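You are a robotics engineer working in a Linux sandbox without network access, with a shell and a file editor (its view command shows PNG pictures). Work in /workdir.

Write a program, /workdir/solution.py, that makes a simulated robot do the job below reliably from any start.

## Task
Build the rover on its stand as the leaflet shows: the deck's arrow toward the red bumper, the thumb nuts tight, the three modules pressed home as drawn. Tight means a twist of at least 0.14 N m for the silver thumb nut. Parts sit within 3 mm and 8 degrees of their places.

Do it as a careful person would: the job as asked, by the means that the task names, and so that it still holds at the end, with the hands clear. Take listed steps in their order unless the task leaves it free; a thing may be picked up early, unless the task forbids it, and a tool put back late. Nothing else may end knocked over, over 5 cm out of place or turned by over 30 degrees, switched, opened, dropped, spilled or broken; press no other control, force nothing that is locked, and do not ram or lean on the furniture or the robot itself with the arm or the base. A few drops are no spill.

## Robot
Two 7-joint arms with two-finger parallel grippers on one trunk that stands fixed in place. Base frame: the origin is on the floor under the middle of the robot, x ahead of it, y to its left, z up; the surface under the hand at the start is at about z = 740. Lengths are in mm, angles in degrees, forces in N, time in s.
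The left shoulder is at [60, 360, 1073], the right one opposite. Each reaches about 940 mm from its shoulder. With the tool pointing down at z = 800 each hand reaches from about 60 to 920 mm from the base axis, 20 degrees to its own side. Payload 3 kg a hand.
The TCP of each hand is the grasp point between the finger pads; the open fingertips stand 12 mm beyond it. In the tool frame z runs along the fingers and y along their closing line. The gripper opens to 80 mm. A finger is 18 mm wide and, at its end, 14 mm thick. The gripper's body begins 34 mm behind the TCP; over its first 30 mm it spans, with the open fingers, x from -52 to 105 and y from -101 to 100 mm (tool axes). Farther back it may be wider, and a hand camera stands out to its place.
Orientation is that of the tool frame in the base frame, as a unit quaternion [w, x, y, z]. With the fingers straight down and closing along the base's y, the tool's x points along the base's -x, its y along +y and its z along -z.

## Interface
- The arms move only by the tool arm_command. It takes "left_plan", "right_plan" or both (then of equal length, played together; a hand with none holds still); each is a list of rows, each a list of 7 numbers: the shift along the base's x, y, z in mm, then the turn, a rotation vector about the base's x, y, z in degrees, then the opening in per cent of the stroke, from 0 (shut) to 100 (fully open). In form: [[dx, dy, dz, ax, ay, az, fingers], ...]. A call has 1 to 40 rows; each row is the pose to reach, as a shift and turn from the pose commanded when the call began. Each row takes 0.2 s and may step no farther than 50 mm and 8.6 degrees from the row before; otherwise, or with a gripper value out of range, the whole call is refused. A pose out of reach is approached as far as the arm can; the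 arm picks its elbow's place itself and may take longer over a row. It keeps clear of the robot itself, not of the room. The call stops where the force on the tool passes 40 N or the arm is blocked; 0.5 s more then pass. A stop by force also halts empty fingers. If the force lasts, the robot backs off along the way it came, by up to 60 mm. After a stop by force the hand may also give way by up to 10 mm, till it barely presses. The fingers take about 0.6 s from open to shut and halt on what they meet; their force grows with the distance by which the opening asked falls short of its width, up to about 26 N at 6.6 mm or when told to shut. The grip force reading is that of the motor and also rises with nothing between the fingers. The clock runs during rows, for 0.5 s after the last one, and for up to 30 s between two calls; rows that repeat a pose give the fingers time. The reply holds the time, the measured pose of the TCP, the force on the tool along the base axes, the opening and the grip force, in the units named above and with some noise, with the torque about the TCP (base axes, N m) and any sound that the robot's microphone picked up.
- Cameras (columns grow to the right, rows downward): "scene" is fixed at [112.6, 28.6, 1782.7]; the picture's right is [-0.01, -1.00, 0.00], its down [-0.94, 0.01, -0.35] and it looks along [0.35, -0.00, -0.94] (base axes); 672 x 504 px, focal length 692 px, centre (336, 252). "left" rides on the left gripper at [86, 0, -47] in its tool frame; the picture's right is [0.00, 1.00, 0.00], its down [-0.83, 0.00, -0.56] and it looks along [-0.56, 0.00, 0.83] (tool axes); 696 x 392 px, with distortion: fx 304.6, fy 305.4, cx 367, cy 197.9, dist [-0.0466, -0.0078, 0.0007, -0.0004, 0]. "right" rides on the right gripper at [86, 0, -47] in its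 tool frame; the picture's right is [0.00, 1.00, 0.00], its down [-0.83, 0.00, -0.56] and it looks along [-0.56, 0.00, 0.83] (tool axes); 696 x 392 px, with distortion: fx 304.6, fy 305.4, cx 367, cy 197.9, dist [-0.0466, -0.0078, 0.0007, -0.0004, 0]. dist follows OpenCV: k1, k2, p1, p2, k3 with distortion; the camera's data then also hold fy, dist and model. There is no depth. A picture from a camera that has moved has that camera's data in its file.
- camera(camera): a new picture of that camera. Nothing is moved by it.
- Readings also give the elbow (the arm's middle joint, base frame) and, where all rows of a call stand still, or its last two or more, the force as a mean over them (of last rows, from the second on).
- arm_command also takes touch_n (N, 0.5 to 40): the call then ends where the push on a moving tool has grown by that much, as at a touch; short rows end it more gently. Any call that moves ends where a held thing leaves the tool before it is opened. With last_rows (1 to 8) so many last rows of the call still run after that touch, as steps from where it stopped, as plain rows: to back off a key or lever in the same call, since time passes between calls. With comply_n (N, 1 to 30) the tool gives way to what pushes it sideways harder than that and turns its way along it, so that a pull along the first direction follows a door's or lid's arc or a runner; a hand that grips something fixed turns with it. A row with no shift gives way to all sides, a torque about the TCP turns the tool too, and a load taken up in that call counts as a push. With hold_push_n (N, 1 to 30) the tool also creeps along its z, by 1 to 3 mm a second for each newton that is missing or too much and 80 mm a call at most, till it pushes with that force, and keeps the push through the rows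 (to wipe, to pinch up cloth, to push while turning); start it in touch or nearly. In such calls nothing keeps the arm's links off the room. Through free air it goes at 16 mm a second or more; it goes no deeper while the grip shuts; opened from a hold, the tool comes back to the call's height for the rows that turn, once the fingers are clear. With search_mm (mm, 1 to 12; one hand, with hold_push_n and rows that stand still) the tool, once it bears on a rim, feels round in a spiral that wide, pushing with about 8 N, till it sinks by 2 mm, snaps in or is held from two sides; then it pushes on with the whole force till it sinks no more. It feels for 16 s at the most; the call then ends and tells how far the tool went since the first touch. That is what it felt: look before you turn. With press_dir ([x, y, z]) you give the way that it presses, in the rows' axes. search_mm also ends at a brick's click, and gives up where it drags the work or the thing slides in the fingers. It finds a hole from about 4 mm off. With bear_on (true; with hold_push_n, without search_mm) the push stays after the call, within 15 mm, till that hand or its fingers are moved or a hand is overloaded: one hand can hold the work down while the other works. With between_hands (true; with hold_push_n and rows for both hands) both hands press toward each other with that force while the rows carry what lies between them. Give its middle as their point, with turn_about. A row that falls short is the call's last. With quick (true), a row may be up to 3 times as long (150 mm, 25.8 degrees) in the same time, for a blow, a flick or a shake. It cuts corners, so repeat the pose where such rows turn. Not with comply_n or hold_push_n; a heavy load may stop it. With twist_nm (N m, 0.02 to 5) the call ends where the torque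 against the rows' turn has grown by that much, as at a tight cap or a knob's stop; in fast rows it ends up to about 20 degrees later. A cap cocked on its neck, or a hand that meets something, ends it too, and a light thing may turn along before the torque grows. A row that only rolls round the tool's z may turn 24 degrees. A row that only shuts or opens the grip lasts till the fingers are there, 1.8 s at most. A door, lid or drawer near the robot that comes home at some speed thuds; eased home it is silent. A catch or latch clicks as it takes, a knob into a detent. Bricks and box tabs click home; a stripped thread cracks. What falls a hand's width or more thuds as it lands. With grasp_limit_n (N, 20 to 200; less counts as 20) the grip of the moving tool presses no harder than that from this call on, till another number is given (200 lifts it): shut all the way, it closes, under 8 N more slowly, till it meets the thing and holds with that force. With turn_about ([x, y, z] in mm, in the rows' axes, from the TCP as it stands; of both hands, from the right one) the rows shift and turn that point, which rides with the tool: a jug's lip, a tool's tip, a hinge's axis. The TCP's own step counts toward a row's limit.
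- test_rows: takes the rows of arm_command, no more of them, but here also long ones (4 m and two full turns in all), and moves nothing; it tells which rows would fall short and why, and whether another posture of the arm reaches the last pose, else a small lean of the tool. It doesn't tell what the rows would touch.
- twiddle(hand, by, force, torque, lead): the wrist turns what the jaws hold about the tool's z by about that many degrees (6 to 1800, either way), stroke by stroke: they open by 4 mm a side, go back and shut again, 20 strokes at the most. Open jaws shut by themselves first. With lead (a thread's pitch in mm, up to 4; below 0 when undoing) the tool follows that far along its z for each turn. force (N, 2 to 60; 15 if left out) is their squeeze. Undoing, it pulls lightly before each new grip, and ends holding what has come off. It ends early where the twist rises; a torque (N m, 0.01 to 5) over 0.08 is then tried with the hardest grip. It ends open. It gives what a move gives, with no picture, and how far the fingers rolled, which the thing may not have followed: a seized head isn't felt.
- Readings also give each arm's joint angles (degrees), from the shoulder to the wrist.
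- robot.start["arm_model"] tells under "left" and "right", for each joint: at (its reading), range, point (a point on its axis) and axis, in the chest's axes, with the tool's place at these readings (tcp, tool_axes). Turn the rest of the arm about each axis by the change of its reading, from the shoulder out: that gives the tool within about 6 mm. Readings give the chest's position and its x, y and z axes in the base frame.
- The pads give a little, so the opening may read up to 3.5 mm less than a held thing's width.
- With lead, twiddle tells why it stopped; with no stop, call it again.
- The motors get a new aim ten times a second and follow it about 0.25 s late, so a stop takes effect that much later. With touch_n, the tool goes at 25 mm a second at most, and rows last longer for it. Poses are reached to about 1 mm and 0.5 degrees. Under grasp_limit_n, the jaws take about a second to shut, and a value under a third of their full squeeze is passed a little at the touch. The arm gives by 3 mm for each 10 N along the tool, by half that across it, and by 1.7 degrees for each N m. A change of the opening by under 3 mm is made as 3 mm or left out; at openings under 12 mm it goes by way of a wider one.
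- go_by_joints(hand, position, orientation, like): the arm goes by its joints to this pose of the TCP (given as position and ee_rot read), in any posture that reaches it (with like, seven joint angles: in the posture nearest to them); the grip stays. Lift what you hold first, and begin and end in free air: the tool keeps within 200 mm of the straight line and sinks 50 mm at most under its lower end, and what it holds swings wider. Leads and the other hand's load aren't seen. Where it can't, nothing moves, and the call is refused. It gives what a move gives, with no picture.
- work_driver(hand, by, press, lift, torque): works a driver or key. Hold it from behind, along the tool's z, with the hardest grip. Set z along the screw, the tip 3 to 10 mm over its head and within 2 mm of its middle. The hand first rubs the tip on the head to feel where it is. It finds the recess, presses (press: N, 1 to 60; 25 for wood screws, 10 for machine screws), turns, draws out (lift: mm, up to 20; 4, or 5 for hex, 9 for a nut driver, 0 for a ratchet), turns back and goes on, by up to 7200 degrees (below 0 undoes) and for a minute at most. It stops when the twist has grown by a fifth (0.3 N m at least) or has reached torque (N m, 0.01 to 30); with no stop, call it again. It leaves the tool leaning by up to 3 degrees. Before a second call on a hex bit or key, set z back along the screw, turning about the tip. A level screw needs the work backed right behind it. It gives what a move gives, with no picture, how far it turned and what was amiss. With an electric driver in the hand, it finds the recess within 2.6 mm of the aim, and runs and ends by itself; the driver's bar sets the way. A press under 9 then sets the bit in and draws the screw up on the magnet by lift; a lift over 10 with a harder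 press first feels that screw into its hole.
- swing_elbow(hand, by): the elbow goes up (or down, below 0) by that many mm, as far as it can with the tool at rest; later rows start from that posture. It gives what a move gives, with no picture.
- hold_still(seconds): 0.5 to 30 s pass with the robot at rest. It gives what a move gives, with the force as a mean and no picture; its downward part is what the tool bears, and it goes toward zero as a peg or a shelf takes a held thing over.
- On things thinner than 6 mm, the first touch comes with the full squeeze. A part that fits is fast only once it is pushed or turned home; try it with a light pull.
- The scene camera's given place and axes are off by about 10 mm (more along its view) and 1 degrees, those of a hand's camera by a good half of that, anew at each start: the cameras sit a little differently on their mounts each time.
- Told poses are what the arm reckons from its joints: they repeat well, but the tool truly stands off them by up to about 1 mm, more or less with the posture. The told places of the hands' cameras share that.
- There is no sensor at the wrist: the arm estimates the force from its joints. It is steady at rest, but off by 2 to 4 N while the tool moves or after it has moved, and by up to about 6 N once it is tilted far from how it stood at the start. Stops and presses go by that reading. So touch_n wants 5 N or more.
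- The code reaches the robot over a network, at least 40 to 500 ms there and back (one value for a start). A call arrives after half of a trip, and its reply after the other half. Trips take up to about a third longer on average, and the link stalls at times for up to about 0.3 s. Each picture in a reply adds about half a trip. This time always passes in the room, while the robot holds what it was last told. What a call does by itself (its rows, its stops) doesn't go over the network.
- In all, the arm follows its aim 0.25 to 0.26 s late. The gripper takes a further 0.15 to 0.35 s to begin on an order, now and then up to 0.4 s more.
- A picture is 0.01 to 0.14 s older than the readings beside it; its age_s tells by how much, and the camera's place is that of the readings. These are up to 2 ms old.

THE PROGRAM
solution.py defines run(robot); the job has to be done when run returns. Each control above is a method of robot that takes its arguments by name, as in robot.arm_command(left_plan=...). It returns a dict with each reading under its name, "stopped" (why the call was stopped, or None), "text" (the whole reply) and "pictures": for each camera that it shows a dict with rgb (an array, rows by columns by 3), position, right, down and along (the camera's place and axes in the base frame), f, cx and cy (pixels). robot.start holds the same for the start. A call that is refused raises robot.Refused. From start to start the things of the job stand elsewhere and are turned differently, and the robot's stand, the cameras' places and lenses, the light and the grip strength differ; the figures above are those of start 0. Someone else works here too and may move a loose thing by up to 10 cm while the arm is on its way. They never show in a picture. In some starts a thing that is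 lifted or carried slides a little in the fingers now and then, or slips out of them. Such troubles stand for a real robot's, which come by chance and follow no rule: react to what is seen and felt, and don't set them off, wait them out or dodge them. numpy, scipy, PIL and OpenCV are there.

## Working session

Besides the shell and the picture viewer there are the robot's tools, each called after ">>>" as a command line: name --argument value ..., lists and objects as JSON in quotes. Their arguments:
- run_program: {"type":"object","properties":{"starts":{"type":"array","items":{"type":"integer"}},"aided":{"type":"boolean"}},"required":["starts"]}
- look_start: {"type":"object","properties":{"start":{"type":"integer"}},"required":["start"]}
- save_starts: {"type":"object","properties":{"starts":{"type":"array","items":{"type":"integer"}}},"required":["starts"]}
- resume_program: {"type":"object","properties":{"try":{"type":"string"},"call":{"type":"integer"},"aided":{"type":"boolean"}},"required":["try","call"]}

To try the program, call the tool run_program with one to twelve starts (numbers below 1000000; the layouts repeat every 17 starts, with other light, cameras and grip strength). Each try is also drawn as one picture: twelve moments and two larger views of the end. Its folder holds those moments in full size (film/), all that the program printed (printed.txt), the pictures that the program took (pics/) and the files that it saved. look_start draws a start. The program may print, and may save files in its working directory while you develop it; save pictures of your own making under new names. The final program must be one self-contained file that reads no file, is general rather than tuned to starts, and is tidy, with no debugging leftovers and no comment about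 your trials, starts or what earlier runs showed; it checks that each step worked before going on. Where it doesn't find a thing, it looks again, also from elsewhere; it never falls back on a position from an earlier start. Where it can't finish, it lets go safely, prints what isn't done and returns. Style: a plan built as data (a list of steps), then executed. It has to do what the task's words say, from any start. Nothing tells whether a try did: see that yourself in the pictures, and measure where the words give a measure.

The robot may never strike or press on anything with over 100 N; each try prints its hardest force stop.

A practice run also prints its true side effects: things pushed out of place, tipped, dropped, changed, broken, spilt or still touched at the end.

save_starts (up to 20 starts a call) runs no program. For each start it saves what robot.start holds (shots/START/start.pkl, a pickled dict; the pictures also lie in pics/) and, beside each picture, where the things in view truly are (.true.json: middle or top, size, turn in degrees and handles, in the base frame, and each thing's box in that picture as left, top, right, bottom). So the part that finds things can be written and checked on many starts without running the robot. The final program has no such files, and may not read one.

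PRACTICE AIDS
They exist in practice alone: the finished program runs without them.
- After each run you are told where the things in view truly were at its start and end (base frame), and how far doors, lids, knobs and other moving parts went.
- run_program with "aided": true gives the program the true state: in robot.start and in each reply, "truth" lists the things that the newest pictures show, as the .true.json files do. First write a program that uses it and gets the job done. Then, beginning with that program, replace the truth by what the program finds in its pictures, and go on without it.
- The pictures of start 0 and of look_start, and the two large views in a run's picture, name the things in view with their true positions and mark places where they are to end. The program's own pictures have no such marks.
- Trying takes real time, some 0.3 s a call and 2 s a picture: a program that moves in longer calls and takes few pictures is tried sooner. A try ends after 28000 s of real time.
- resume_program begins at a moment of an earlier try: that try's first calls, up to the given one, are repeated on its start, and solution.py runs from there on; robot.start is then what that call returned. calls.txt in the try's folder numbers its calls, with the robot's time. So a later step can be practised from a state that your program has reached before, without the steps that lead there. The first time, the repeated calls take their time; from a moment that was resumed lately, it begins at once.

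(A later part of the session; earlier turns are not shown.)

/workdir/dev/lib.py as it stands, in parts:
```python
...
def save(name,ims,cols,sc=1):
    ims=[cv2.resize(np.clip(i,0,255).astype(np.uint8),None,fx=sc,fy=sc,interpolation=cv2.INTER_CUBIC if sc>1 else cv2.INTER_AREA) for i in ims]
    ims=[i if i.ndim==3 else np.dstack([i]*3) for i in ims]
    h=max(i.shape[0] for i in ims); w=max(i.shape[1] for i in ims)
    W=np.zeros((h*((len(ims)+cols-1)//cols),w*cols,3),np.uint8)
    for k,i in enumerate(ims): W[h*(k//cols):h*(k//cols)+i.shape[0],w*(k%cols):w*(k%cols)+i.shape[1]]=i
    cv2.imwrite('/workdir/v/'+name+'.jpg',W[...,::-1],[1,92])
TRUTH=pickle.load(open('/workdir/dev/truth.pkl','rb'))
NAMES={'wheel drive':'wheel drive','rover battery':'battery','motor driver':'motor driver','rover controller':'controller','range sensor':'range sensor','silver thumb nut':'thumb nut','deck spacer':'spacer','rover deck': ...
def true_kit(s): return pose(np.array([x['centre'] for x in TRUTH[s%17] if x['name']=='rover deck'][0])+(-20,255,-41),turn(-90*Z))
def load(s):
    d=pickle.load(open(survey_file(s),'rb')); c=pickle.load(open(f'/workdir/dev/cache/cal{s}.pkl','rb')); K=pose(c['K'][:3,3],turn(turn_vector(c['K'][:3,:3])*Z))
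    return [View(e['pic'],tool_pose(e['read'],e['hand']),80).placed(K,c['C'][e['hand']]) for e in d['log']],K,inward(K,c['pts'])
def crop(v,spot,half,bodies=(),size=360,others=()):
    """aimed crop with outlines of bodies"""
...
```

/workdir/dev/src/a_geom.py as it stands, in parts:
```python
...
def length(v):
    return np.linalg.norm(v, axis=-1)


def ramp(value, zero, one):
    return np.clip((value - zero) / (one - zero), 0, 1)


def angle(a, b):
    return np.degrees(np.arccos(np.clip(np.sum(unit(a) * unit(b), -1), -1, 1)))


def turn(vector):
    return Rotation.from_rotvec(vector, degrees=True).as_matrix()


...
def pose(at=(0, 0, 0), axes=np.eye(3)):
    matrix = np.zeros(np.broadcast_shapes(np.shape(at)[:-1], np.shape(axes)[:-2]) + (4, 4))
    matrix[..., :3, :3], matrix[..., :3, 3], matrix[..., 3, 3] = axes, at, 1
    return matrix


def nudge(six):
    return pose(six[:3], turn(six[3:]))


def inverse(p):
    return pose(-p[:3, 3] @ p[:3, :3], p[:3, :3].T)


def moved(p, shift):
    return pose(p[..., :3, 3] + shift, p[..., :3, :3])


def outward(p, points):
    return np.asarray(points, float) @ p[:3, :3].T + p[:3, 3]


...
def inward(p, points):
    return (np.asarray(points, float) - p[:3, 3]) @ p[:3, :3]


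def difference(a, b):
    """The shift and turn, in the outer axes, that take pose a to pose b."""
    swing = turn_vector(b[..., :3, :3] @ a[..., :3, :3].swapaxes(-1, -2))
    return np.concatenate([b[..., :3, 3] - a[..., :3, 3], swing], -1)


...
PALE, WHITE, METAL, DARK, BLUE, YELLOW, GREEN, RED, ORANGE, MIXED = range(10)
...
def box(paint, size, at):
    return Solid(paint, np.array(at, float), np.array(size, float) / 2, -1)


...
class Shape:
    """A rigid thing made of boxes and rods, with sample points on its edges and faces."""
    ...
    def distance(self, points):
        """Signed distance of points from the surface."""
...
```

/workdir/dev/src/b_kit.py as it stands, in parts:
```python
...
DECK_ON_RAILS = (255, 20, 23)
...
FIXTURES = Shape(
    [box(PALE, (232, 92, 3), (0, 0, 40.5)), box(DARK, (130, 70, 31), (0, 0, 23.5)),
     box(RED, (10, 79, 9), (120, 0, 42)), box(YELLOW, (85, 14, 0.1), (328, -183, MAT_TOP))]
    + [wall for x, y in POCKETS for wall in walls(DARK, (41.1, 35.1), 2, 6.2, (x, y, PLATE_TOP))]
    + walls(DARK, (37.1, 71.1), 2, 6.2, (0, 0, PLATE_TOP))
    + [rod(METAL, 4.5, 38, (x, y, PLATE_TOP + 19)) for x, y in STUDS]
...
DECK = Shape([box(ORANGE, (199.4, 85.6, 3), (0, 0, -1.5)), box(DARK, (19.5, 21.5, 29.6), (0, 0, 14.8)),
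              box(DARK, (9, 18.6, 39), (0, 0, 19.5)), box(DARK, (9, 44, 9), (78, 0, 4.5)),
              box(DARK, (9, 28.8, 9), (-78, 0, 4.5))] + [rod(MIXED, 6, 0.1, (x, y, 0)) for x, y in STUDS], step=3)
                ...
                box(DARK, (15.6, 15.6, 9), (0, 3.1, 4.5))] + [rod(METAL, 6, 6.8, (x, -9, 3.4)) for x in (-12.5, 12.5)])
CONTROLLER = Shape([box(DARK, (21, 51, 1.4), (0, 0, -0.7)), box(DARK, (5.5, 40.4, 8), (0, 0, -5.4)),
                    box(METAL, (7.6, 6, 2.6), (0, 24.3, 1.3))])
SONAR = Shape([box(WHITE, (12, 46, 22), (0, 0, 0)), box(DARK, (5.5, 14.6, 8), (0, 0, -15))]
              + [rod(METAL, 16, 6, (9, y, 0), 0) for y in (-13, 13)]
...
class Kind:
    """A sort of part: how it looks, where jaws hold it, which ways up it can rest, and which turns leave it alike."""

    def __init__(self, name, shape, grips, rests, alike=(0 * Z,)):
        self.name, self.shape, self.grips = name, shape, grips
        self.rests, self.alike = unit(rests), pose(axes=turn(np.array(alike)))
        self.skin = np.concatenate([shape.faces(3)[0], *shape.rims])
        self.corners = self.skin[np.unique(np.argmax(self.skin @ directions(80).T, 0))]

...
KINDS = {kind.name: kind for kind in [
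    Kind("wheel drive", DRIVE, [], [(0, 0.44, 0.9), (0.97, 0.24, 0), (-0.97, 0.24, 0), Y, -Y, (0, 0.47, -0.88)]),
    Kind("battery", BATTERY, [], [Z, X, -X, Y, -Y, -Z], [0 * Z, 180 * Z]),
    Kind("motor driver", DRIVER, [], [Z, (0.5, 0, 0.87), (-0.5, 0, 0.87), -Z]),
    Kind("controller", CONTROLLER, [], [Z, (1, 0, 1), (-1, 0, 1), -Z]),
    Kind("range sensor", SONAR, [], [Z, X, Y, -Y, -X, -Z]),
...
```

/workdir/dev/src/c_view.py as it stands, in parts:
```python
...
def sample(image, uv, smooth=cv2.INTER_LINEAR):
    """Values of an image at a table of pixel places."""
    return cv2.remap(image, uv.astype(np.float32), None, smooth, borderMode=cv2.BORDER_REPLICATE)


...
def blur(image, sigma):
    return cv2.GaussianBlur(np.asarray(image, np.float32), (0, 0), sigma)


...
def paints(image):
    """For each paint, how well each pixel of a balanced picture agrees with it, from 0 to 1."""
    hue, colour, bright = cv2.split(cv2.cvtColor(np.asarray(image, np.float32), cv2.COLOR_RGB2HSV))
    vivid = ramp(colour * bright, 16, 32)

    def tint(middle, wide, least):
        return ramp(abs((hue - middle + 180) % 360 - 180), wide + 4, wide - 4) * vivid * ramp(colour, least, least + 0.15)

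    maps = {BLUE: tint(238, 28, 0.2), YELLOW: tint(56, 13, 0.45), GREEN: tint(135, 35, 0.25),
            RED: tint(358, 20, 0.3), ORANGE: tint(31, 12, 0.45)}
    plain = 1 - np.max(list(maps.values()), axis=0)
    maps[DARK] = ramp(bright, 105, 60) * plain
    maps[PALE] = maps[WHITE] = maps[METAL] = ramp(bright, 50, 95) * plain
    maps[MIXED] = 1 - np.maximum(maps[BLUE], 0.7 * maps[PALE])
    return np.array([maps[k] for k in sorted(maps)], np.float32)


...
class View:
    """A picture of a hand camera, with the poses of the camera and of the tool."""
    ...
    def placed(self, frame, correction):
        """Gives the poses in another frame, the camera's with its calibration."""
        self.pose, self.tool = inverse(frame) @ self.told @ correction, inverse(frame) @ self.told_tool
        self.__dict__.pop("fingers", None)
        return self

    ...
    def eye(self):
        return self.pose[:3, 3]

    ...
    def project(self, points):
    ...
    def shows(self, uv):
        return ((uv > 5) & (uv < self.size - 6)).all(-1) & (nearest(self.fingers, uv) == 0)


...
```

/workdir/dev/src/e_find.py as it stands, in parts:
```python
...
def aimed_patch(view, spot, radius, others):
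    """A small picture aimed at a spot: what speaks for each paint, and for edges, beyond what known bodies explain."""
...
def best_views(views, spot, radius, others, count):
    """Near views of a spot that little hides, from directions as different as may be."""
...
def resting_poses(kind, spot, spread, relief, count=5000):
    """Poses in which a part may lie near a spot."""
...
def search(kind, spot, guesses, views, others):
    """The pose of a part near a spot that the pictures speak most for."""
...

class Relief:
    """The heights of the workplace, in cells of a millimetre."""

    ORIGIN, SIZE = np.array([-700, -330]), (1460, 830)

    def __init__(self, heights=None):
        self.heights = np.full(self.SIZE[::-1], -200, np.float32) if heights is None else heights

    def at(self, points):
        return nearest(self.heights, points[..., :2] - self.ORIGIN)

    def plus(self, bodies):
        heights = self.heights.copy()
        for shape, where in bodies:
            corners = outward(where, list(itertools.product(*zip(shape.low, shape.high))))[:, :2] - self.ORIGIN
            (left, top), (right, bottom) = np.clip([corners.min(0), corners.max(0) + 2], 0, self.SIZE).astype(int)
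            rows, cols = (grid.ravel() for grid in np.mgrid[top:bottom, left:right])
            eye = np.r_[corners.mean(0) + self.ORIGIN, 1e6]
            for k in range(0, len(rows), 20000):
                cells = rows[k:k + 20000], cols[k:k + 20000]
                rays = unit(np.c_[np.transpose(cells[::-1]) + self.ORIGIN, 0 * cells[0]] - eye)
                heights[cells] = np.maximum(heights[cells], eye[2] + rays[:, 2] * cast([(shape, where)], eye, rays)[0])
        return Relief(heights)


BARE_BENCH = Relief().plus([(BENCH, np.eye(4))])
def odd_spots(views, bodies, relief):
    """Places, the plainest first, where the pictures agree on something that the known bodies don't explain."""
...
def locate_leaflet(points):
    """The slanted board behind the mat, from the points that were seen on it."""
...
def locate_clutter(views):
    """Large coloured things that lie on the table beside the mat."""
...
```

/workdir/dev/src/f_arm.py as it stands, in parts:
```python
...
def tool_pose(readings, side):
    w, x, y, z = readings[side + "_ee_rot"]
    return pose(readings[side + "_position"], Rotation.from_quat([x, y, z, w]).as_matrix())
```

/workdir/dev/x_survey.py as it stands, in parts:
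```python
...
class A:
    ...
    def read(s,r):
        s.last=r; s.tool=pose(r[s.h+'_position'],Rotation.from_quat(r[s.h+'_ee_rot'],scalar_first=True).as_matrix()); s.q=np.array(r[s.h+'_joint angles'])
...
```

View /workdir/v/o.jpg

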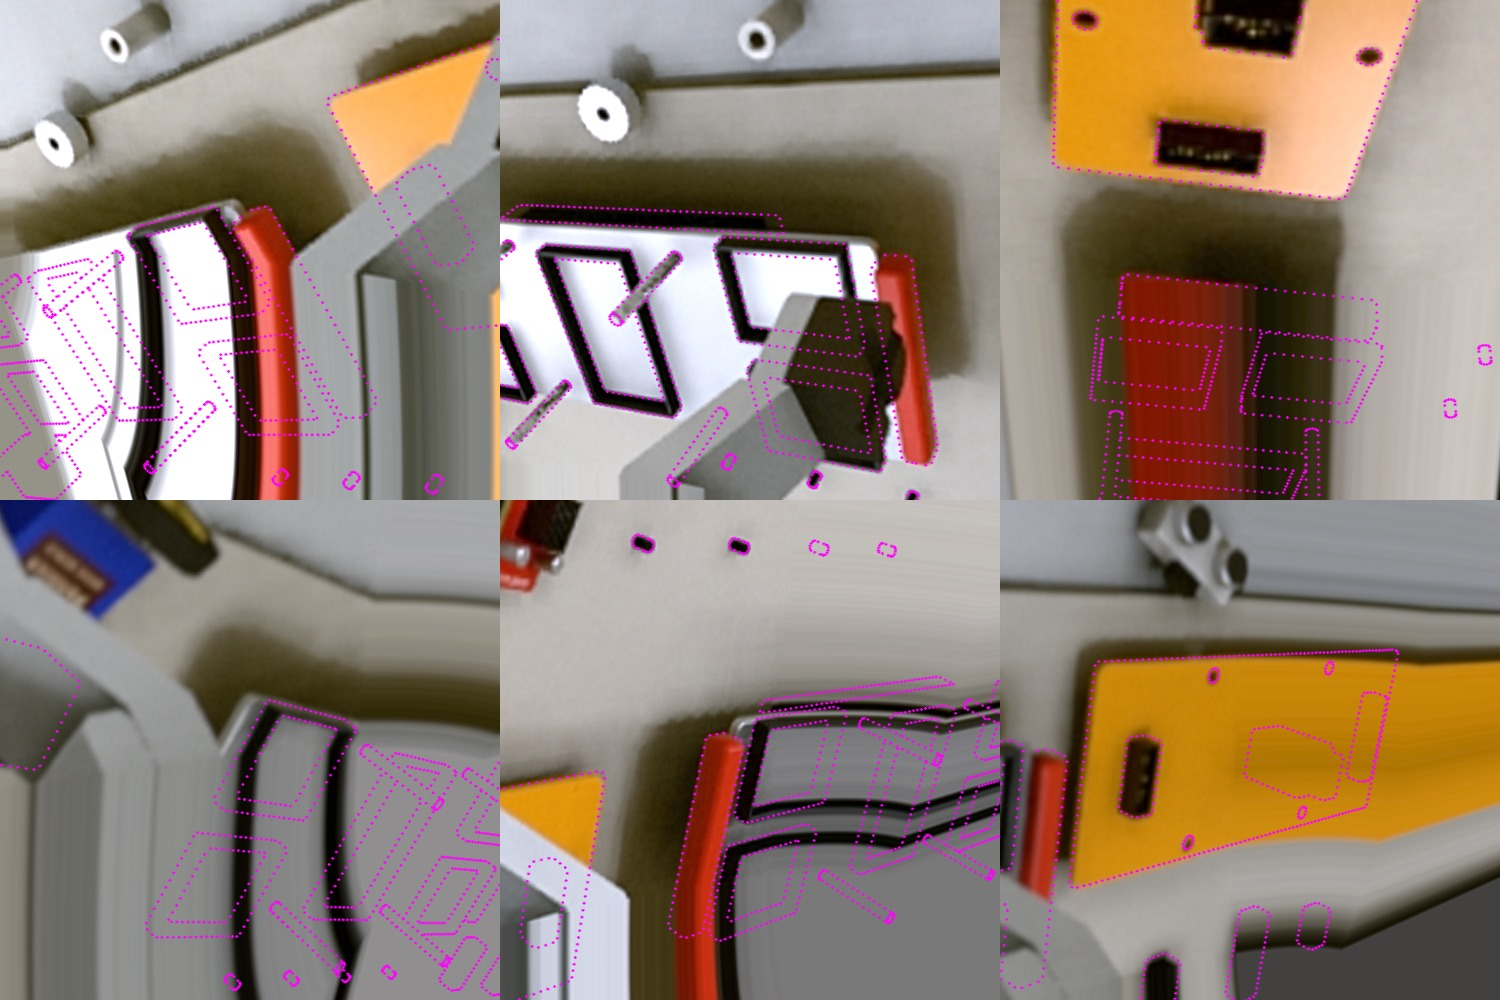

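```bash
cd /workdir/dev && python - <<'E'
s=open('src/c_view.py').read()
a=s.index('    vivid = ramp(colour'); b=s.index('    plain = 1 -')
s=s[:a]+'''
    def tint(middle, wide, least):
        near = ramp(abs((hue - middle + 180) % 360 - 180), wide + 4, wide - 4)
        return near * ramp(colour, least, least + 0.15) * ramp(colour * bright, 80 * least, 140 * least)

    maps = {BLUE: tint(238, 28, 0.2), YELLOW: tint(56, 13, 0.5), GREEN: tint(135, 35, 0.25),
            RED: tint(358, 20, 0.3), ORANGE: tint(31, 12, 0.4)}
'''+s[b:]
open('src/c_view.py','w').write(s)
E
cat > t_find.py <<'E'
from lib import *
for s in eval(sys.argv[1]):
    vs,K,pts=load(s); t=time.time()
    B=[(FIXTURES,np.eye(4)),(DECK,pose(DECK_ON_RAILS))]+locate_leaflet(pts)+locate_clutter(vs); R=BARE_BENCH.plus(B)
    sp,w=odd_spots(vs,B,BARE_BENCH)
    tr=[x for x in TRUTH[s] if x['name'] in NAMES and x['name']!='rover deck']; c=inward(K,[x['centre'] for x in tr])
    for p,v in list(zip(sp,w))[:26]:
        d=length(c[:,:2]-p[:2]); t=time.time()
        F=[search(k,p,resting_poses(k,p,3+.2*k.shape.radius,R),vs,B) for k in list(KINDS.values())[:7]]
        print(s,p.astype(int),f'{v:.2f}',NAMES[tr[d.argmin()]['name']][:3] if d.min()<30 else '---',' '.join(f'{f.kind.name[:3]} {f.score:.2f}/{f.share:.2f}' for f in F if f.score>.3),f'{time.time()-t:.1f}s',flush=True)
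E
(python t_find.py "[12]" > /tmp/a & python t_find.py "[3]" > /tmp/b; wait); cat /tmp/a /tmp/b | sed 's/  */ /g;s/0\././g'
```

```text
12 [-196 90 22] 1.34 bat bat 1.49/.75 con .84/.14 ran .67/.39 thu .35/.54 2.4s
12 [156 -74 21] 1.29 con con .68/.54 ran .40/.48 thu .60/.55 spa .45/.65 1.3s
12 [-276 -14 40] 1.29 whe whe 1.29/.85 mot .67/.17 con 1.16/.25 ran .94/.20 thu .40/.26 spa .50/.27 1.6s
12 [-196 -210 13] 1.28 thu thu .60/.83 spa .52/.49 1.1s
12 [ -96 -150 13] 1.28 whe whe 1.44/.78 mot .42/.22 con .99/.32 ran .80/.26 thu .43/.37 spa .61/.39 1.7s
12 [ 340 -118 30] 1.25 --- ran 1.55/.70 thu .96/.54 spa .89/.58 1.2s
12 [ 360 -122 21] 1.23 --- ran 1.55/.74 thu .99/.52 spa .88/.58 1.4s
12 [-172 42 40] 1.23 whe whe 1.30/.80 bat .86/.43 mot .45/.16 con .98/.14 ran .80/.22 thu .43/.12 spa .46/.52 1.9s
12 [-300 70 13] 1.21 whe whe 1.48/.73 mot .62/.25 con 1.18/.25 ran .94/.21 thu .56/.22 spa .54/.41 1.7s
12 [ 268 -194 21] 1.21 thu thu .70/.84 1.0s
12 [ 88 -182 13] 1.20 thu thu .70/.80 1.0s
12 [ 416 -106 13] 1.18 mot mot 1.90/.77 con .64/.31 ran .65/.28 thu .71/.39 spa .63/.37 1.4s
12 [ 392 -102 4] 1.18 mot mot 1.96/.83 con .51/.30 ran .63/.31 thu .74/.29 spa .67/.32 1.5s
12 [-104 -118 40] 1.11 whe whe 1.45/.78 mot .50/.17 con 1.06/.37 ran .89/.26 thu .52/.32 spa .58/.38 1.5s
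12 [100 82 30] 1.09 spa con .90/.20 ran .72/.14 spa .82/.84 1.2s
12 [ 300 -194 21] 1.07 thu thu .78/.74 spa .33/.51 1.0s
12 [-140 14 21] 1.02 whe whe 1.27/.81 mot .51/.18 con 1.01/.17 ran 1.04/.23 thu .55/.28 spa .60/.30 1.6s
12 [ 64 118 22] 1.00 spa con .49/.35 ran .54/.33 thu .60/.37 spa .76/.83 1.3s
12 [304 86 5] .94 spa spa .52/.74 1.0s
12 [28 90 4] .92 spa con .82/.24 spa .72/.80 1.0s
12 [304 106 5] .83 spa spa .50/.73 1.0s
12 [ 32 110 5] .80 spa spa .79/.81 1.0s
12 [-376 70 13] .70 --- whe .75/.20 con .79/.35 1.0s
12 [176 -18 40] .59 --- .9s
12 [304 62 40] .59 --- .9s
12 [-540 178 31] .46 --- .5s
3 [-240 70 21] 1.31 bat bat 1.45/.91 2.2s
3 [-356 -134 21] 1.27 whe whe 1.47/.79 mot .49/.16 con 1.07/.22 ran 1.00/.23 thu .44/.30 spa .61/.33 1.6s
3 [ 340 -210 13] 1.26 thu thu .60/.72 spa .65/.48 1.1s
3 [292 98 22] 1.25 --- con .44/.28 ran 1.50/.69 thu .74/.45 spa .76/.44 1.4s
3 [-164 -26 40] 1.23 whe whe 1.12/.72 mot .42/.20 con .92/.15 ran .84/.17 thu .38/.22 spa .44/.30 1.6s
3 [116 94 13] 1.19 mot mot 1.62/.85 con .72/.18 ran .77/.22 thu .69/.30 spa .63/.36 1.5s
3 [ 440 -118 13] 1.19 con con .96/.52 ran .91/.39 thu .69/.58 spa .65/.70 1.3s
3 [-180 -66 40] 1.15 whe whe 1.19/.72 mot .34/.19 con .80/.15 ran .81/.18 thu .38/.27 spa .48/.27 1.6s
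3 [ -60 -194 21] 1.14 thu thu .53/.75 .9s
3 [-344 -14 40] 1.13 whe whe 1.42/.75 mot .78/.19 con 1.02/.33 ran 1.15/.20 thu .43/.28 spa .60/.37 1.6s
3 [-376 -106 21] 1.13 whe whe 1.29/.77 mot .52/.28 con 1.00/.21 ran .93/.25 thu .46/.19 spa .58/.46 1.5s
3 [132 74 21] 1.13 mot mot 1.29/.89 con .61/.24 ran .74/.28 thu .70/.27 spa .57/.38 1.5s
3 [-384 -122 30] 1.11 whe whe 1.50/.80 mot .48/.15 con .98/.22 ran .87/.19 thu .36/.29 spa .60/.36 1.6s
3 [-308 -18 30] 1.10 whe whe 1.43/.72 mot .86/.27 con 1.08/.20 ran 1.13/.18 thu .49/.30 spa .57/.40 1.5s
3 [-316 10 30] 1.09 whe whe 1.48/.75 mot .92/.29 con 1.08/.20 ran 1.12/.18 thu .44/.29 spa .53/.46 1.5s
3 [-136 -190 30] 1.05 spa spa .67/.84 .9s
3 [ 36 -102 13] 1.02 thu thu .65/.80 .9s
3 [ 332 -110 30] 1.02 spa thu .47/.46 spa .60/.89 1.0s
3 [ 276 -126 30] 1.01 spa con .32/.61 thu .42/.45 spa .67/.92 1.1s
3 [ 28 -62 13] .97 thu thu .57/.83 .9s
3 [-208 -106 40] .91 whe whe 1.22/.76 mot .48/.21 con 1.08/.21 ran .92/.19 thu .46/.25 spa .60/.31 1.4s
3 [-172 -106 40] .90 whe whe 1.18/.75 mot .56/.25 con .99/.29 ran .81/.20 thu .43/.21 spa .66/.33 1.6s
3 [52 90 5] .87 spa con .52/.35 spa .56/.78 1.0s
3 [288 58 40] .72 --- 1.0s
3 [ 52 110 5] .66 spa spa .52/.82 .9s
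3 [-540 210 32] .51 --- thu .31/.45 .4s
```

```bash
cd /workdir/dev && cat >> lib.py <<'E'
def load4():
    K=true_kit(0); out=[]
    for h,H in (('l','left'),('r','right')):
        x=pickle.load(open(f'/workdir/dev/cal_{h}.pkl','rb'))['x']
        for f in sorted(glob.glob(f'/workdir/runs/004_start0/{h}[0-9]*.pkl')):
            d=pickle.load(open(f,'rb')); r=[v for k,v in d.items() if isinstance(v,dict) and H+'_position' in v][0]
            out.append(View(d['pic'],tool_pose(r,H),80).placed(K,nudge(x)))
    return out,K
E
python - <<'E'
from lib import *
vs,K=load4(); B=[(FIXTURES,np.eye(4)),(DECK,pose(DECK_ON_RAILS))]; R=BARE_BENCH.plus(B); ims=[]
sp,w=odd_spots(vs,B,BARE_BENCH); print(sp[:24].astype(int).tolist())
for name,p in (('controller',inward(K,(483,-177,754))),('range sensor',np.array([272,102,13.]))):
    k=KINDS[name]; f=search(k,p,resting_poses(k,p,8,R),vs,B); print(f.score,f.share,f.pose)
    bv=best_views(vs,p,30,B,4); print([round(length(v.eye-p)) for v in bv])
    ims+=[crop(v,f.pose[:3,3],34,[(k.shape,f.pose)] if i%2 else [],380) for i,v in enumerate(bv)]
for s,p in ((12,(156,-74,18)),(3,(440,-118,8))):
    vs,K,_=load(s); k=KINDS['controller']; p=np.array(p,float); f=search(k,p,resting_poses(k,p,8,R),vs,B)
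    ims+=[crop(v,f.pose[:3,3],34,[(k.shape,f.pose)] if i%2 else [],380) for i,v in enumerate(best_views(vs,p,30,B,2))]
save('o',ims,4)
E
```

```text
[[-92, -90, 21], [104, -74, 13], [-224, 98, 13], [-376, -14, 13], [-200, 102, 22], [-264, -134, 40], [452, 86, 32], [-176, -210, 13], [-92, 202, 31], [416, 174, 32], [448, 170, 13], [44, 178, 22], [96, 170, 21], [72, -130, 21], [236, -62, 21], [64, -186, 30], [-352, -86, 30], [128, 166, 22], [264, 102, 12], [68, 70, 30], [36, -58, 21], [12, 182, 21], [268, 126, 13], [24, 198, 32]]
1.2523532499005499 0.3675633631771632 [[ -0.19  -0.98   0.03 113.38]
 [ -0.93   0.18  -0.31 -72.99]
 [  0.3   -0.09  -0.95  11.33]
 [  0.     0.     0.     1.  ]]
[121, 145, 185, 160]
1.804164088584423 0.6543643742828112 [[  0.02  -0.03   1.   269.63]
 [ -0.01  -1.    -0.03 114.36]
 [  1.    -0.01  -0.02   7.27]
 [  0.     0.     0.     1.  ]]
[133, 149, 168, 210]
```

View /workdir/v/o.jpg

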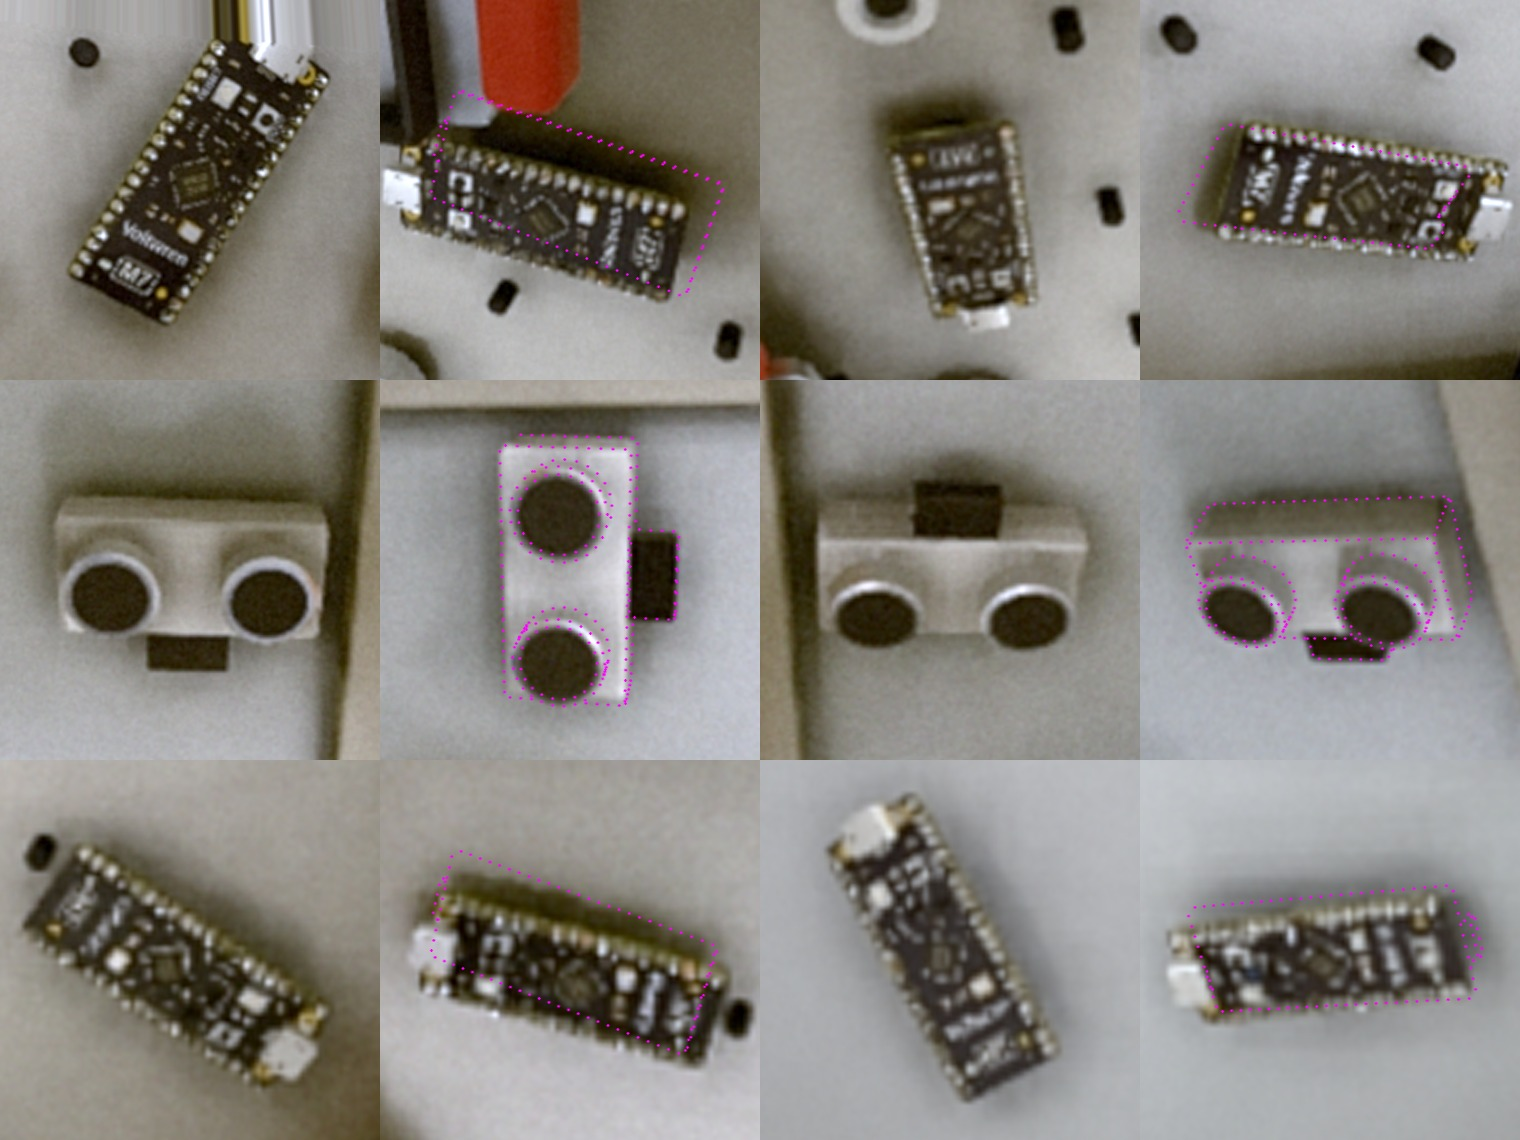

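```bash
cd /workdir/dev && python - <<'E'
from lib import *
vs,K=load4(); B=[(FIXTURES,np.eye(4))]
P=inverse(K)@pose((483,-177,757.4),turn(-7*Z))@pose((0,-.9,0))
g=np.dstack(np.meshgrid(np.arange(-16,16,.25),np.arange(32,-32,-.25),0.)); 
bv=[v for v in vs if v.shows(v.project(outward(P,g[20:-20:20,20:-20:20]))).all() and length(v.eye-P[:3,3])<230]; print([round(length(v.eye-P[:3,3])) for v in bv])
m=(abs(g[...,0])<10)&(abs(g[...,1])<21)
def im(v,Q,g=g): return sample(v.balanced,v.project(outward(Q,g)),cv2.INTER_CUBIC)
def nrm(a): a=blur(a.mean(2),2)[m]; return (a-a.mean())/a.std()
Qs=[P]*len(bv)
for it in range(3):
    ref=np.mean([nrm(im(v,Q)) for v,Q in zip(bv,Qs)],0)
    for i,v in enumerate(bv):
        f=lambda x:nrm(im(v,Qs[i]@pose((x[0]-10,x[1]-10,0))))-ref
        x=least_squares(f,[10,10],diff_step=.01).x; Qs[i]=Qs[i]@pose((x[0]-10,x[1]-10,0))
print([difference(P,Q)[:2] for Q in Qs])
G=np.dstack(np.meshgrid(np.arange(-16,16,1/22),np.arange(32,-32,-1/22),0.))
w=np.array([length(v.eye-P[:3,3])**-4 for v in bv]); a=np.clip(sum(k*im(v,Q,G) for k,v,Q in zip(w/w.sum(),bv,Qs)),0,255).astype(np.uint8)
a=np.ascontiguousarray(np.rot90(a,-1))
for y in range(-30,31,5):
    cv2.putText(a,str(y),((y+32)*22-8,14),0,.5,(255,255,0),1)
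    for x in range(-15,16,5): cv2.drawMarker(a,((y+32)*22,(x+16)*22),(255,0,255),0,8); cv2.putText(a,str(x),(2,(x+16)*22+4),0,.5,(255,255,0),1)
save('o',[a],1)
E
```

```text
[203, 156, 154, 182, 169, 142]
[array([2.09, 1.15]), array([-0.21,  1.  ]), array([0.1 , 0.06]), array([-1.18,  0.24]), array([-0.9, -1.6]), array([ 0.09, -1.71])]
```

View /workdir/v/o.jpg

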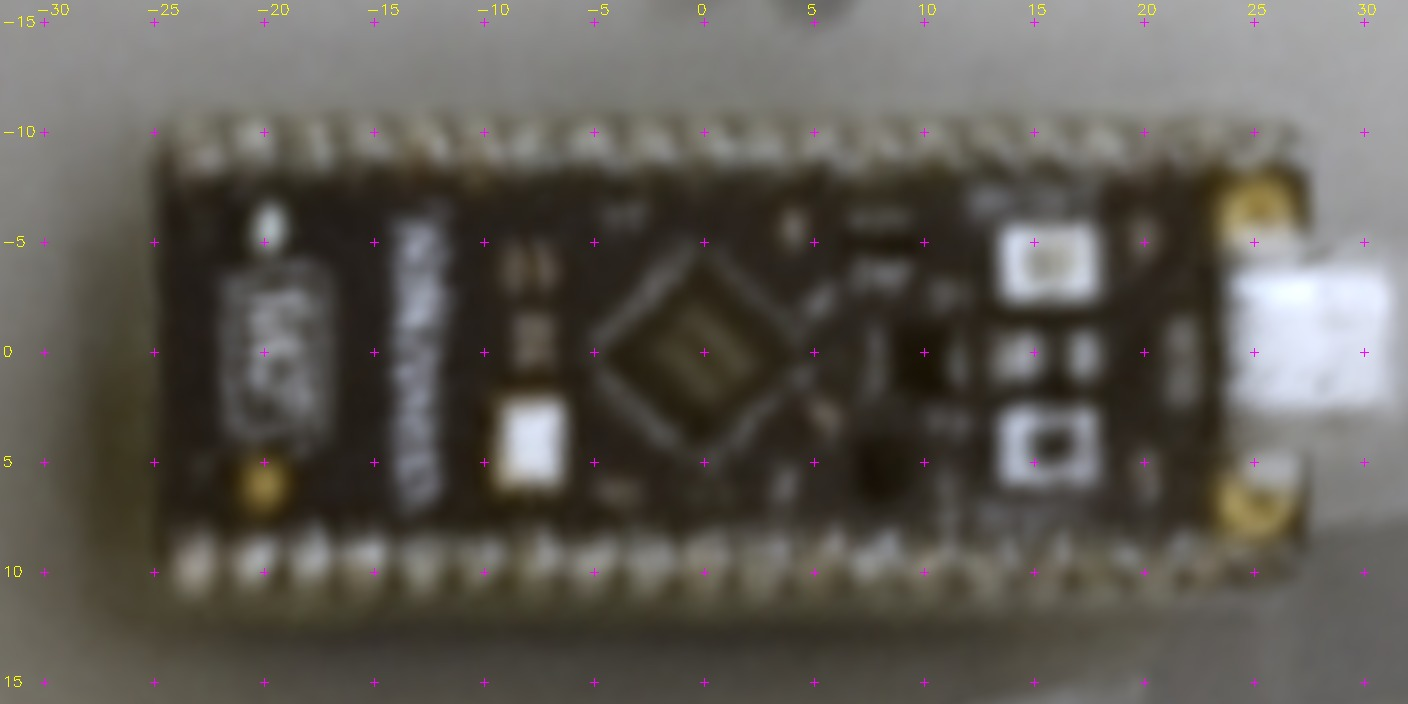

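```bash
cd /workdir/dev && python - <<'E'
from lib import *
vs,K=load4(); B=[(FIXTURES,np.eye(4))]
print(difference(np.eye(4),fit(FIXTURES,np.eye(4),vs)[0]))
P=inverse(K)@pose((483,-177,757.4),turn(-7*Z))@pose((0,0,0))
g=np.dstack(np.meshgrid(np.arange(-16,16,.25),np.arange(32,-32,-.25),0.)); 
bv=[v for v in vs if v.shows(v.project(outward(P,g[20:-20:20,20:-20:20]))).all() and length(v.eye-P[:3,3])<230]
def im(v,Q,g=g): return sample(v.balanced,v.project(outward(Q,g)),cv2.INTER_CUBIC)
def nrm(a): a=blur(a.mean(2),2)[m]; return (a-a.mean())/a.std()
def hts(Qs):
    zs=np.arange(-2,5,.2); return zs[np.argmin([np.var([nrm(im(v,moved(Q,z*Z))) for v,Q in zip(bv,Qs)],0).mean() for z in zs])]
m=(abs(g[...,0])<7)&(g[...,1]>-23)&(g[...,1]<-10.5); z=hts([P]*9); print('text',z); P=moved(P,z*Z)
Qs=[P]*len(bv); m|=(abs(g[...,0])<7)&(g[...,1]>-5)&(g[...,1]<12)
for it in range(3):
    ref=np.mean([nrm(im(v,Q)) for v,Q in zip(bv,Qs)],0)
    for i,v in enumerate(bv):
        f=lambda x:nrm(im(v,Qs[i]@pose((x[0]-10,x[1]-10,0))))-ref
        x=least_squares(f,[10,10],diff_step=.01).x; Qs[i]=Qs[i]@pose((x[0]-10,x[1]-10,0))
print([difference(P,Q)[:2] for Q in Qs])
for n,m in dict(pads=(abs(abs(g[...,0])-8.5)<1.5)&(abs(g[...,1])<22),btn=(abs(g[...,0])<7)&(abs(g[...,1]-14)<4),xt=(abs(g[...,0]-4)<3.5)&(abs(g[...,1]+8)<3),usb=(abs(g[...,0])<5)&(abs(g[...,1]-25)<5)).items(): print(n,hts(Qs))
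G=np.dstack(np.meshgrid(np.arange(-13,13,1/20),np.arange(32,-28,-1/20),0.))
w=np.array([length(v.eye-P[:3,3])**-4 for v in bv]); a=np.clip(sum(k*im(v,Q,G) for k,v,Q in zip(w/w.sum(),bv,Qs)),0,255).astype(np.uint8)
print(sum(k*inward(P,v.eye)/inward(P,v.eye)[2] for k,v in zip(w/w.sum(),bv)))
a=np.ascontiguousarray(np.rot90(a,-1))
for y in range(-25,31,5):
    cv2.putText(a,str(y),((y+28)*20-8,14),0,.5,(255,255,0),1)
    for x in range(-10,11,5): cv2.drawMarker(a,((y+28)*20,(x+13)*20),(255,0,255),0,8); cv2.putText(a,str(x),(2,(x+13)*20+4),0,.5,(255,255,0),1)
save('o',[a],1)
E
```

```text
[-0.74  0.34  0.98 -0.11  0.05  0.06]
text 1.3999999999999995
[array([0.15, 0.92]), array([-0.17, -0.  ]), array([-0.01, -0.03]), array([-0.01, -0.11]), array([-0.07, -0.37]), array([-0.03, -0.18])]
pads 0.9999999999999991
btn 0.9999999999999991
xt 0.39999999999999947
usb 2.3999999999999986
[ 0.2  -0.53  1.  ]
```

View /workdir/v/o.jpg

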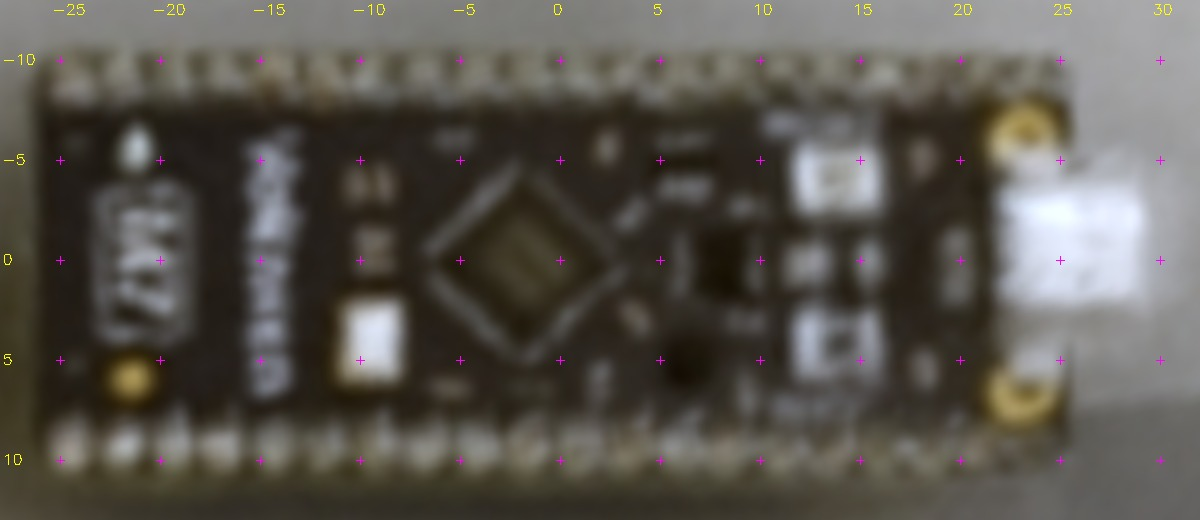

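```bash
cd /workdir/dev && python - <<'E'
s=open('src/b_kit.py').read()
a=s.index('CONTROLLER = Shape'); b=s.index('SONAR = Shape')
s=s[:a]+'''CONTROLLER = Shape([box(DARK, (21, 51, 1.3), (0, 0, -0.65)), box(DARK, (5.5, 40.4, 8), (0, 0, -5.3)),
                    box(METAL, (7.6, 5.6, 2.6), (0, 25.1, 1.3)), box(METAL, (3.8, 3, 0.8), (4, -9.2, 0.4)),
                    box(METAL, (13, 2.2, 0.1), (0, -14.2, 0)), box(METAL, (16, 3, 0.1), (0, 23.8, 0))]
                   + [box(METAL, (3.6, 4.3, 1.2), (x, 13.8, 0.6)) for x in (-4.1, 4.1)]
                   + [box(METAL, (2.4, 50, 0.6), (x, 0, 0.3)) for x in (-9.3, 9.3)], step=1.5)
'''+s[b:]
s=s.replace('''    def __init__(self, name, shape, grips, rests, alike=(0 * Z,)):
        self.name, self.shape, self.grips = name, shape, grips
''','''    def __init__(self, name, count, shape, grips, rests, alike=(0 * Z,)):
        self.name, self.count, self.shape, self.grips = name, count, shape, grips
''')
for n,c in (("wheel drive",4),("battery",1),("motor driver",1),("controller",1),("range sensor",1),("thumb nut",4),("spacer",4),("deck",1)): s=s.replace(f'Kind("{n}", ',f'Kind("{n}", {c}, ')
open('src/b_kit.py','w').write(s)
s=open('src/e_find.py').read()
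s=s.replace('''class Relief:''','''def identify(spot, kinds, views, others, relief):
    """Which of these kinds of part lies at a spot, and how; None if none does."""
    patches = [aimed_patch(view, spot, 14, others) for view in best_views(views, spot, 14, others, 3)]
    if not patches:
        return None
    present = np.mean([np.maximum(patch.gains, 0).mean((1, 2)) for patch in patches], 0)
    findings = []
    for kind in kinds:
        tints = np.intersect1d(kind.shape.paint, (BLUE, YELLOW, GREEN, RED, ORANGE))
        if len(tints) and present[tints].sum() < 0.02:
            continue
        findings.append(search(kind, spot, resting_poses(kind, spot, 3 + 0.2 * kind.shape.radius, relief), views, others))
        if findings[-1].score > 1 and findings[-1].share > 0.66:
            break
    return max(filter(credible, findings), key=lambda finding: finding.share + 0.3 * finding.score, default=None)


def credible(finding):
    small = finding.kind.shape.radius < 20
    return finding.score > (0.36 if small else 0.7) and finding.share > (0.62 if small else 0.52)


class Relief:''')
open('src/e_find.py','w').write(s)
E
cat > t_find.py <<'E'
from lib import *
for s in eval(sys.argv[1]):
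    vs,K,pts=load(s); t=time.time()
    B0=[(FIXTURES,np.eye(4)),(DECK,pose(DECK_ON_RAILS))]+locate_leaflet(pts)+locate_clutter(vs); R=BARE_BENCH.plus(B0)
    found=[]; n=0
    for rnd in range(2):
        B=B0+[(f.kind.shape,f.pose) for f in found]
        if len(found)==16: break
        for p in odd_spots(vs,B,BARE_BENCH)[0][:30 if rnd==0 else 8]:
            miss=[k for k in list(KINDS.values())[:7] if sum(f.kind is k for f in found)<k.count]
            if not miss: break
            if any(f.kind.shape.distance(inward(f.pose,[p]))[0]<9 for f in found): continue
            f=identify(p,miss,vs,B0+[(f.kind.shape,f.pose) for f in found],R); n+=1
            if f: found.append(f)
    pickle.dump([(f.kind.name,f.pose) for f in found],open(f'cache/found{s}.pkl','wb'))
    out=[]; errs=[]
    for f in found:
        tr=[x for x in TRUTH[s] if NAMES.get(x['name'])==f.kind.name]; c=outward(f.pose,f.kind.shape.middle); tilt=angle(f.pose[:3,2],Z)
        txt=f'{f.kind.name[:3]}({c[0]:.0f},{c[1]:.0f}) {f.score:.2f}/{f.share:.2f} t{tilt:.0f}'
        if not tr: out.append(txt); continue
        d=length(inward(true_kit(s),[x['centre'] for x in tr])-c); x=tr[d.argmin()]; errs.append(d.min()); Pb=K@f.pose
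        dy=(np.degrees(np.arctan2(Pb[1,0],Pb[0,0]))-x['yaw']+180)%360-180; dt=tilt-x['tilt']
        if f.kind.name=='spacer': dt=min(abs(dt),abs(180-tilt-x['tilt']))
        if f.kind.name=='battery': dy=(dy+90)%180-90
        if len(f.kind.alike)>2: dy=0
        if d.min()>2.2 or abs(dt)>4 or abs(dy)>4 or f.share<.68: out.append(txt+f' !d{d.min():.1f} dt{dt:.0f} dy{dy:.0f}')
    lost=[(NAMES[x['name']][:3],inward(K,x['centre']).astype(int).tolist()) for x in TRUTH[s] if x['name'] in NAMES and x['name']!='rover deck' and min(length(inward(K,x['centre'])-f.pose[:3,3]) for f in found)>14]
    print(s,len(found),n,f'{time.time()-t:.0f}s err {np.median(errs):.1f}','; '.join(out),'LOST' if lost else '',*lost,flush=True)
E
(python t_find.py "range(0,17,2)" & python t_find.py "range(1,17,2)"; wait) | sort -n
```

```text
0 16 16 8s err 0.9 whe(-365,-14) 1.41/0.83 t26 !d0.9 dt-0 dy-180; whe(-208,103) 1.33/0.85 t36 !d1.0 dt0 dy179; whe(-252,-131) 1.27/0.80 t26 !d1.0 dt-0 dy-180; ran(268,114) 1.75/0.64 t92; whe(-352,-107) 1.49/0.84 t26 !d1.0 dt0 dy-180 
1 16 16 8s err 0.9 whe(-362,-157) 1.56/0.82 t26 !d0.5 dt0 dy-180; bat(-57,-89) 1.29/0.68 t0 !d0.1 dt0 dy0; con(88,-126) 0.87/0.66 t7 !d1.8 dt7 dy-0; ran(406,-134) 1.56/0.54 t100; whe(-300,80) 1.41/0.80 t26 !d0.6 dt-0 dy-180; whe(-301,-56) 1.27/0.71 t26 !d0.7 dt-0 dy180; whe(-190,-103) 1.29/0.81 t1 !d0.7 dt1 dy-180 
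2 16 16 7s err 0.7 whe(-198,90) 1.52/0.80 t38 !d1.7 dt1 dy179; whe(-381,-106) 1.64/0.77 t33 !d1.4 dt0 dy179; whe(-278,-36) 1.48/0.70 t26 !d0.5 dt0 dy-179; whe(-191,-170) 1.35/0.79 t27 !d0.8 dt1 dy180; ran(425,-128) 1.54/0.69 t93 
3 16 16 7s err 0.6 whe(-366,-122) 1.46/0.79 t26 !d0.7 dt-0 dy-180; ran(303,102) 1.50/0.66 t117; whe(-172,-41) 1.12/0.72 t89 !d1.1 dt-1 dy-178; whe(-325,-8) 1.42/0.74 t26 !d0.2 dt0 dy180; whe(-190,-103) 1.22/0.79 t1 !d0.2 dt1 dy-180 
4 16 16 8s err 0.7 whe(-327,110) 1.53/0.88 t37 !d1.6 dt0 dy179; whe(-170,-142) 1.36/0.78 t26 !d0.7 dt0 dy-180; whe(-231,27) 1.33/0.80 t25 !d0.6 dt0 dy180; ran(433,-57) 1.78/0.66 t92; whe(-256,-169) 1.51/0.90 t26 !d0.1 dt0 dy-180; con(454,-121) 1.19/0.78 t1 !d2.3 dt1 dy1 
5 16 16 7s err 0.5 whe(-197,113) 1.48/0.87 t37 !d0.7 dt-0 dy180; whe(-102,-98) 1.43/0.86 t26 !d0.4 dt-0 dy180; whe(-232,-139) 1.47/0.82 t26 !d0.4 dt0 dy-180; con(121,122) 1.30/0.62 t5 !d0.9 dt5 dy0; ran(418,-106) 1.75/0.61 t93; whe(-357,-34) 1.55/0.80 t26 !d0.9 dt-0 dy-180 
6 16 17 9s err 0.6 whe(-191,124) 1.61/0.84 t26 !d0.9 dt0 dy-180; whe(-354,-126) 1.36/0.87 t26 !d0.5 dt0 dy-180; whe(-271,72) 1.53/0.77 t27 !d0.5 dt1 dy180; ran(402,-114) 1.50/0.53 t97; con(61,94) 0.89/0.60 t47 !d0.8 dt2 dy2; thu(380,-181) 0.44/0.62 t6 !d0.8 dt6 dy0; whe(-176,6) 1.20/0.71 t2 !d0.8 dt2 dy180 
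7 16 16 7s err 0.7 whe(-165,99) 1.39/0.77 t37 !d1.6 dt-0 dy179; whe(-318,-174) 1.43/0.82 t26 !d0.7 dt-0 dy-180; ran(432,-84) 1.47/0.62 t93; con(282,-63) 1.15/0.63 t45 !d2.3 dt0 dy0; whe(-362,22) 1.44/0.71 t26 !d1.0 dt-0 dy-180; whe(-190,-102) 1.28/0.63 t6 !d0.6 dt6 dy-180 
8 16 16 7s err 1.3 con(76,94) 1.02/0.57 t16 !d0.6 dt-1 dy1; whe(-229,-151) 1.36/0.80 t26 !d0.9 dt0 dy180; whe(-232,80) 1.39/0.67 t27 !d1.7 dt1 dy178; whe(-292,-140) 1.37/0.84 t26 !d1.4 dt-0 dy-179; whe(-178,-33) 1.32/0.70 t89 !d0.6 dt-1 dy-176; ran(404,-12) 1.90/0.69 t96; mot(294,-132) 1.52/0.89 t30 !d2.4 dt0 dy-0 
9 16 16 8s err 0.8 ran(372,-98) 1.82/0.74 t91; whe(-186,101) 1.42/0.77 t36 !d0.9 dt-1 dy180; whe(-152,16) 1.33/0.76 t39 !d0.5 dt2 dy180; whe(-171,-155) 1.51/0.82 t26 !d0.6 dt0 dy180; whe(-376,-37) 1.49/0.87 t28 !d1.2 dt1 dy180 
10 15 30 10s err 1.5 con(253,-52) 1.35/0.76 t3 !d2.7 dt3 dy1; whe(-341,89) 1.57/0.81 t37 !d1.8 dt-0 dy-180; whe(-167,-178) 1.48/0.84 t26 !d1.0 dt0 dy-180; whe(-151,1) 1.46/0.73 t27 !d0.7 dt1 dy179; whe(-174,130) 1.14/0.80 t89 !d0.8 dt-1 dy-177; thu(283,-153) 0.74/0.89 t4 !d1.6 dt4 dy0 
11 16 16 7s err 0.7 ran(217,-61) 1.40/0.72 t90; whe(-209,81) 1.47/0.90 t16 !d0.5 dt1 dy180; whe(-247,-16) 1.29/0.80 t26 !d0.6 dt-0 dy180; whe(-186,-149) 1.54/0.91 t26 !d0.6 dt0 dy180; whe(-342,39) 1.52/0.91 t26 !d0.7 dt-0 dy-180 
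12 16 16 6s err 0.9 whe(-282,-20) 1.30/0.87 t3 !d1.0 dt-1 dy180; whe(-98,-138) 1.43/0.76 t26 !d1.1 dt0 dy-180; ran(349,-124) 1.56/0.68 t89; whe(-155,29) 1.29/0.81 t47 !d0.5 dt1 dy-180; whe(-296,72) 1.48/0.73 t26 !d0.8 dt-0 dy-180 
13 16 16 6s err 0.6 whe(-208,78) 1.41/0.80 t15 !d0.8 dt0 dy-179; whe(-205,-125) 1.37/0.76 t9 !d0.8 dt0 dy180; whe(-315,99) 1.63/0.87 t37 !d0.5 dt-0 dy-180; con(456,-27) 1.09/0.66 t2 !d1.4 dt2 dy-2; whe(-313,-132) 1.32/0.79 t26 !d0.3 dt0 dy179; ran(240,-66) 1.64/0.68 t89 
14 16 17 9s err 0.7 ran(205,102) 1.90/0.67 t101; whe(-168,-56) 1.33/0.63 t28 !d0.7 dt1 dy-180; whe(-9,-171) 1.50/0.76 t26 !d0.8 dt0 dy180; whe(-318,-36) 1.46/0.73 t26 !d0.6 dt-0 dy180; whe(-193,73) 1.43/0.70 t16 !d0.2 dt1 dy-180 
15 16 16 6s err 0.7 ran(401,-89) 1.68/0.67 t102; whe(-114,-177) 1.22/0.81 t26 !d0.6 dt-0 dy180; whe(-267,101) 1.39/0.78 t40 !d1.0 dt3 dy-170; whe(-264,-24) 1.43/0.81 t26 !d0.8 dt0 dy180; whe(-363,16) 1.31/0.76 t26 !d0.7 dt0 dy-180 
16 16 16 7s err 0.6 whe(-213,-19) 1.22/0.67 t34 !d1.5 dt1 dy-180; whe(-213,92) 1.33/0.77 t16 !d1.4 dt1 dy-180; whe(-369,14) 1.42/0.77 t26 !d0.9 dt0 dy-180; whe(-343,-137) 1.41/0.67 t26 !d0.2 dt0 dy-180 
```

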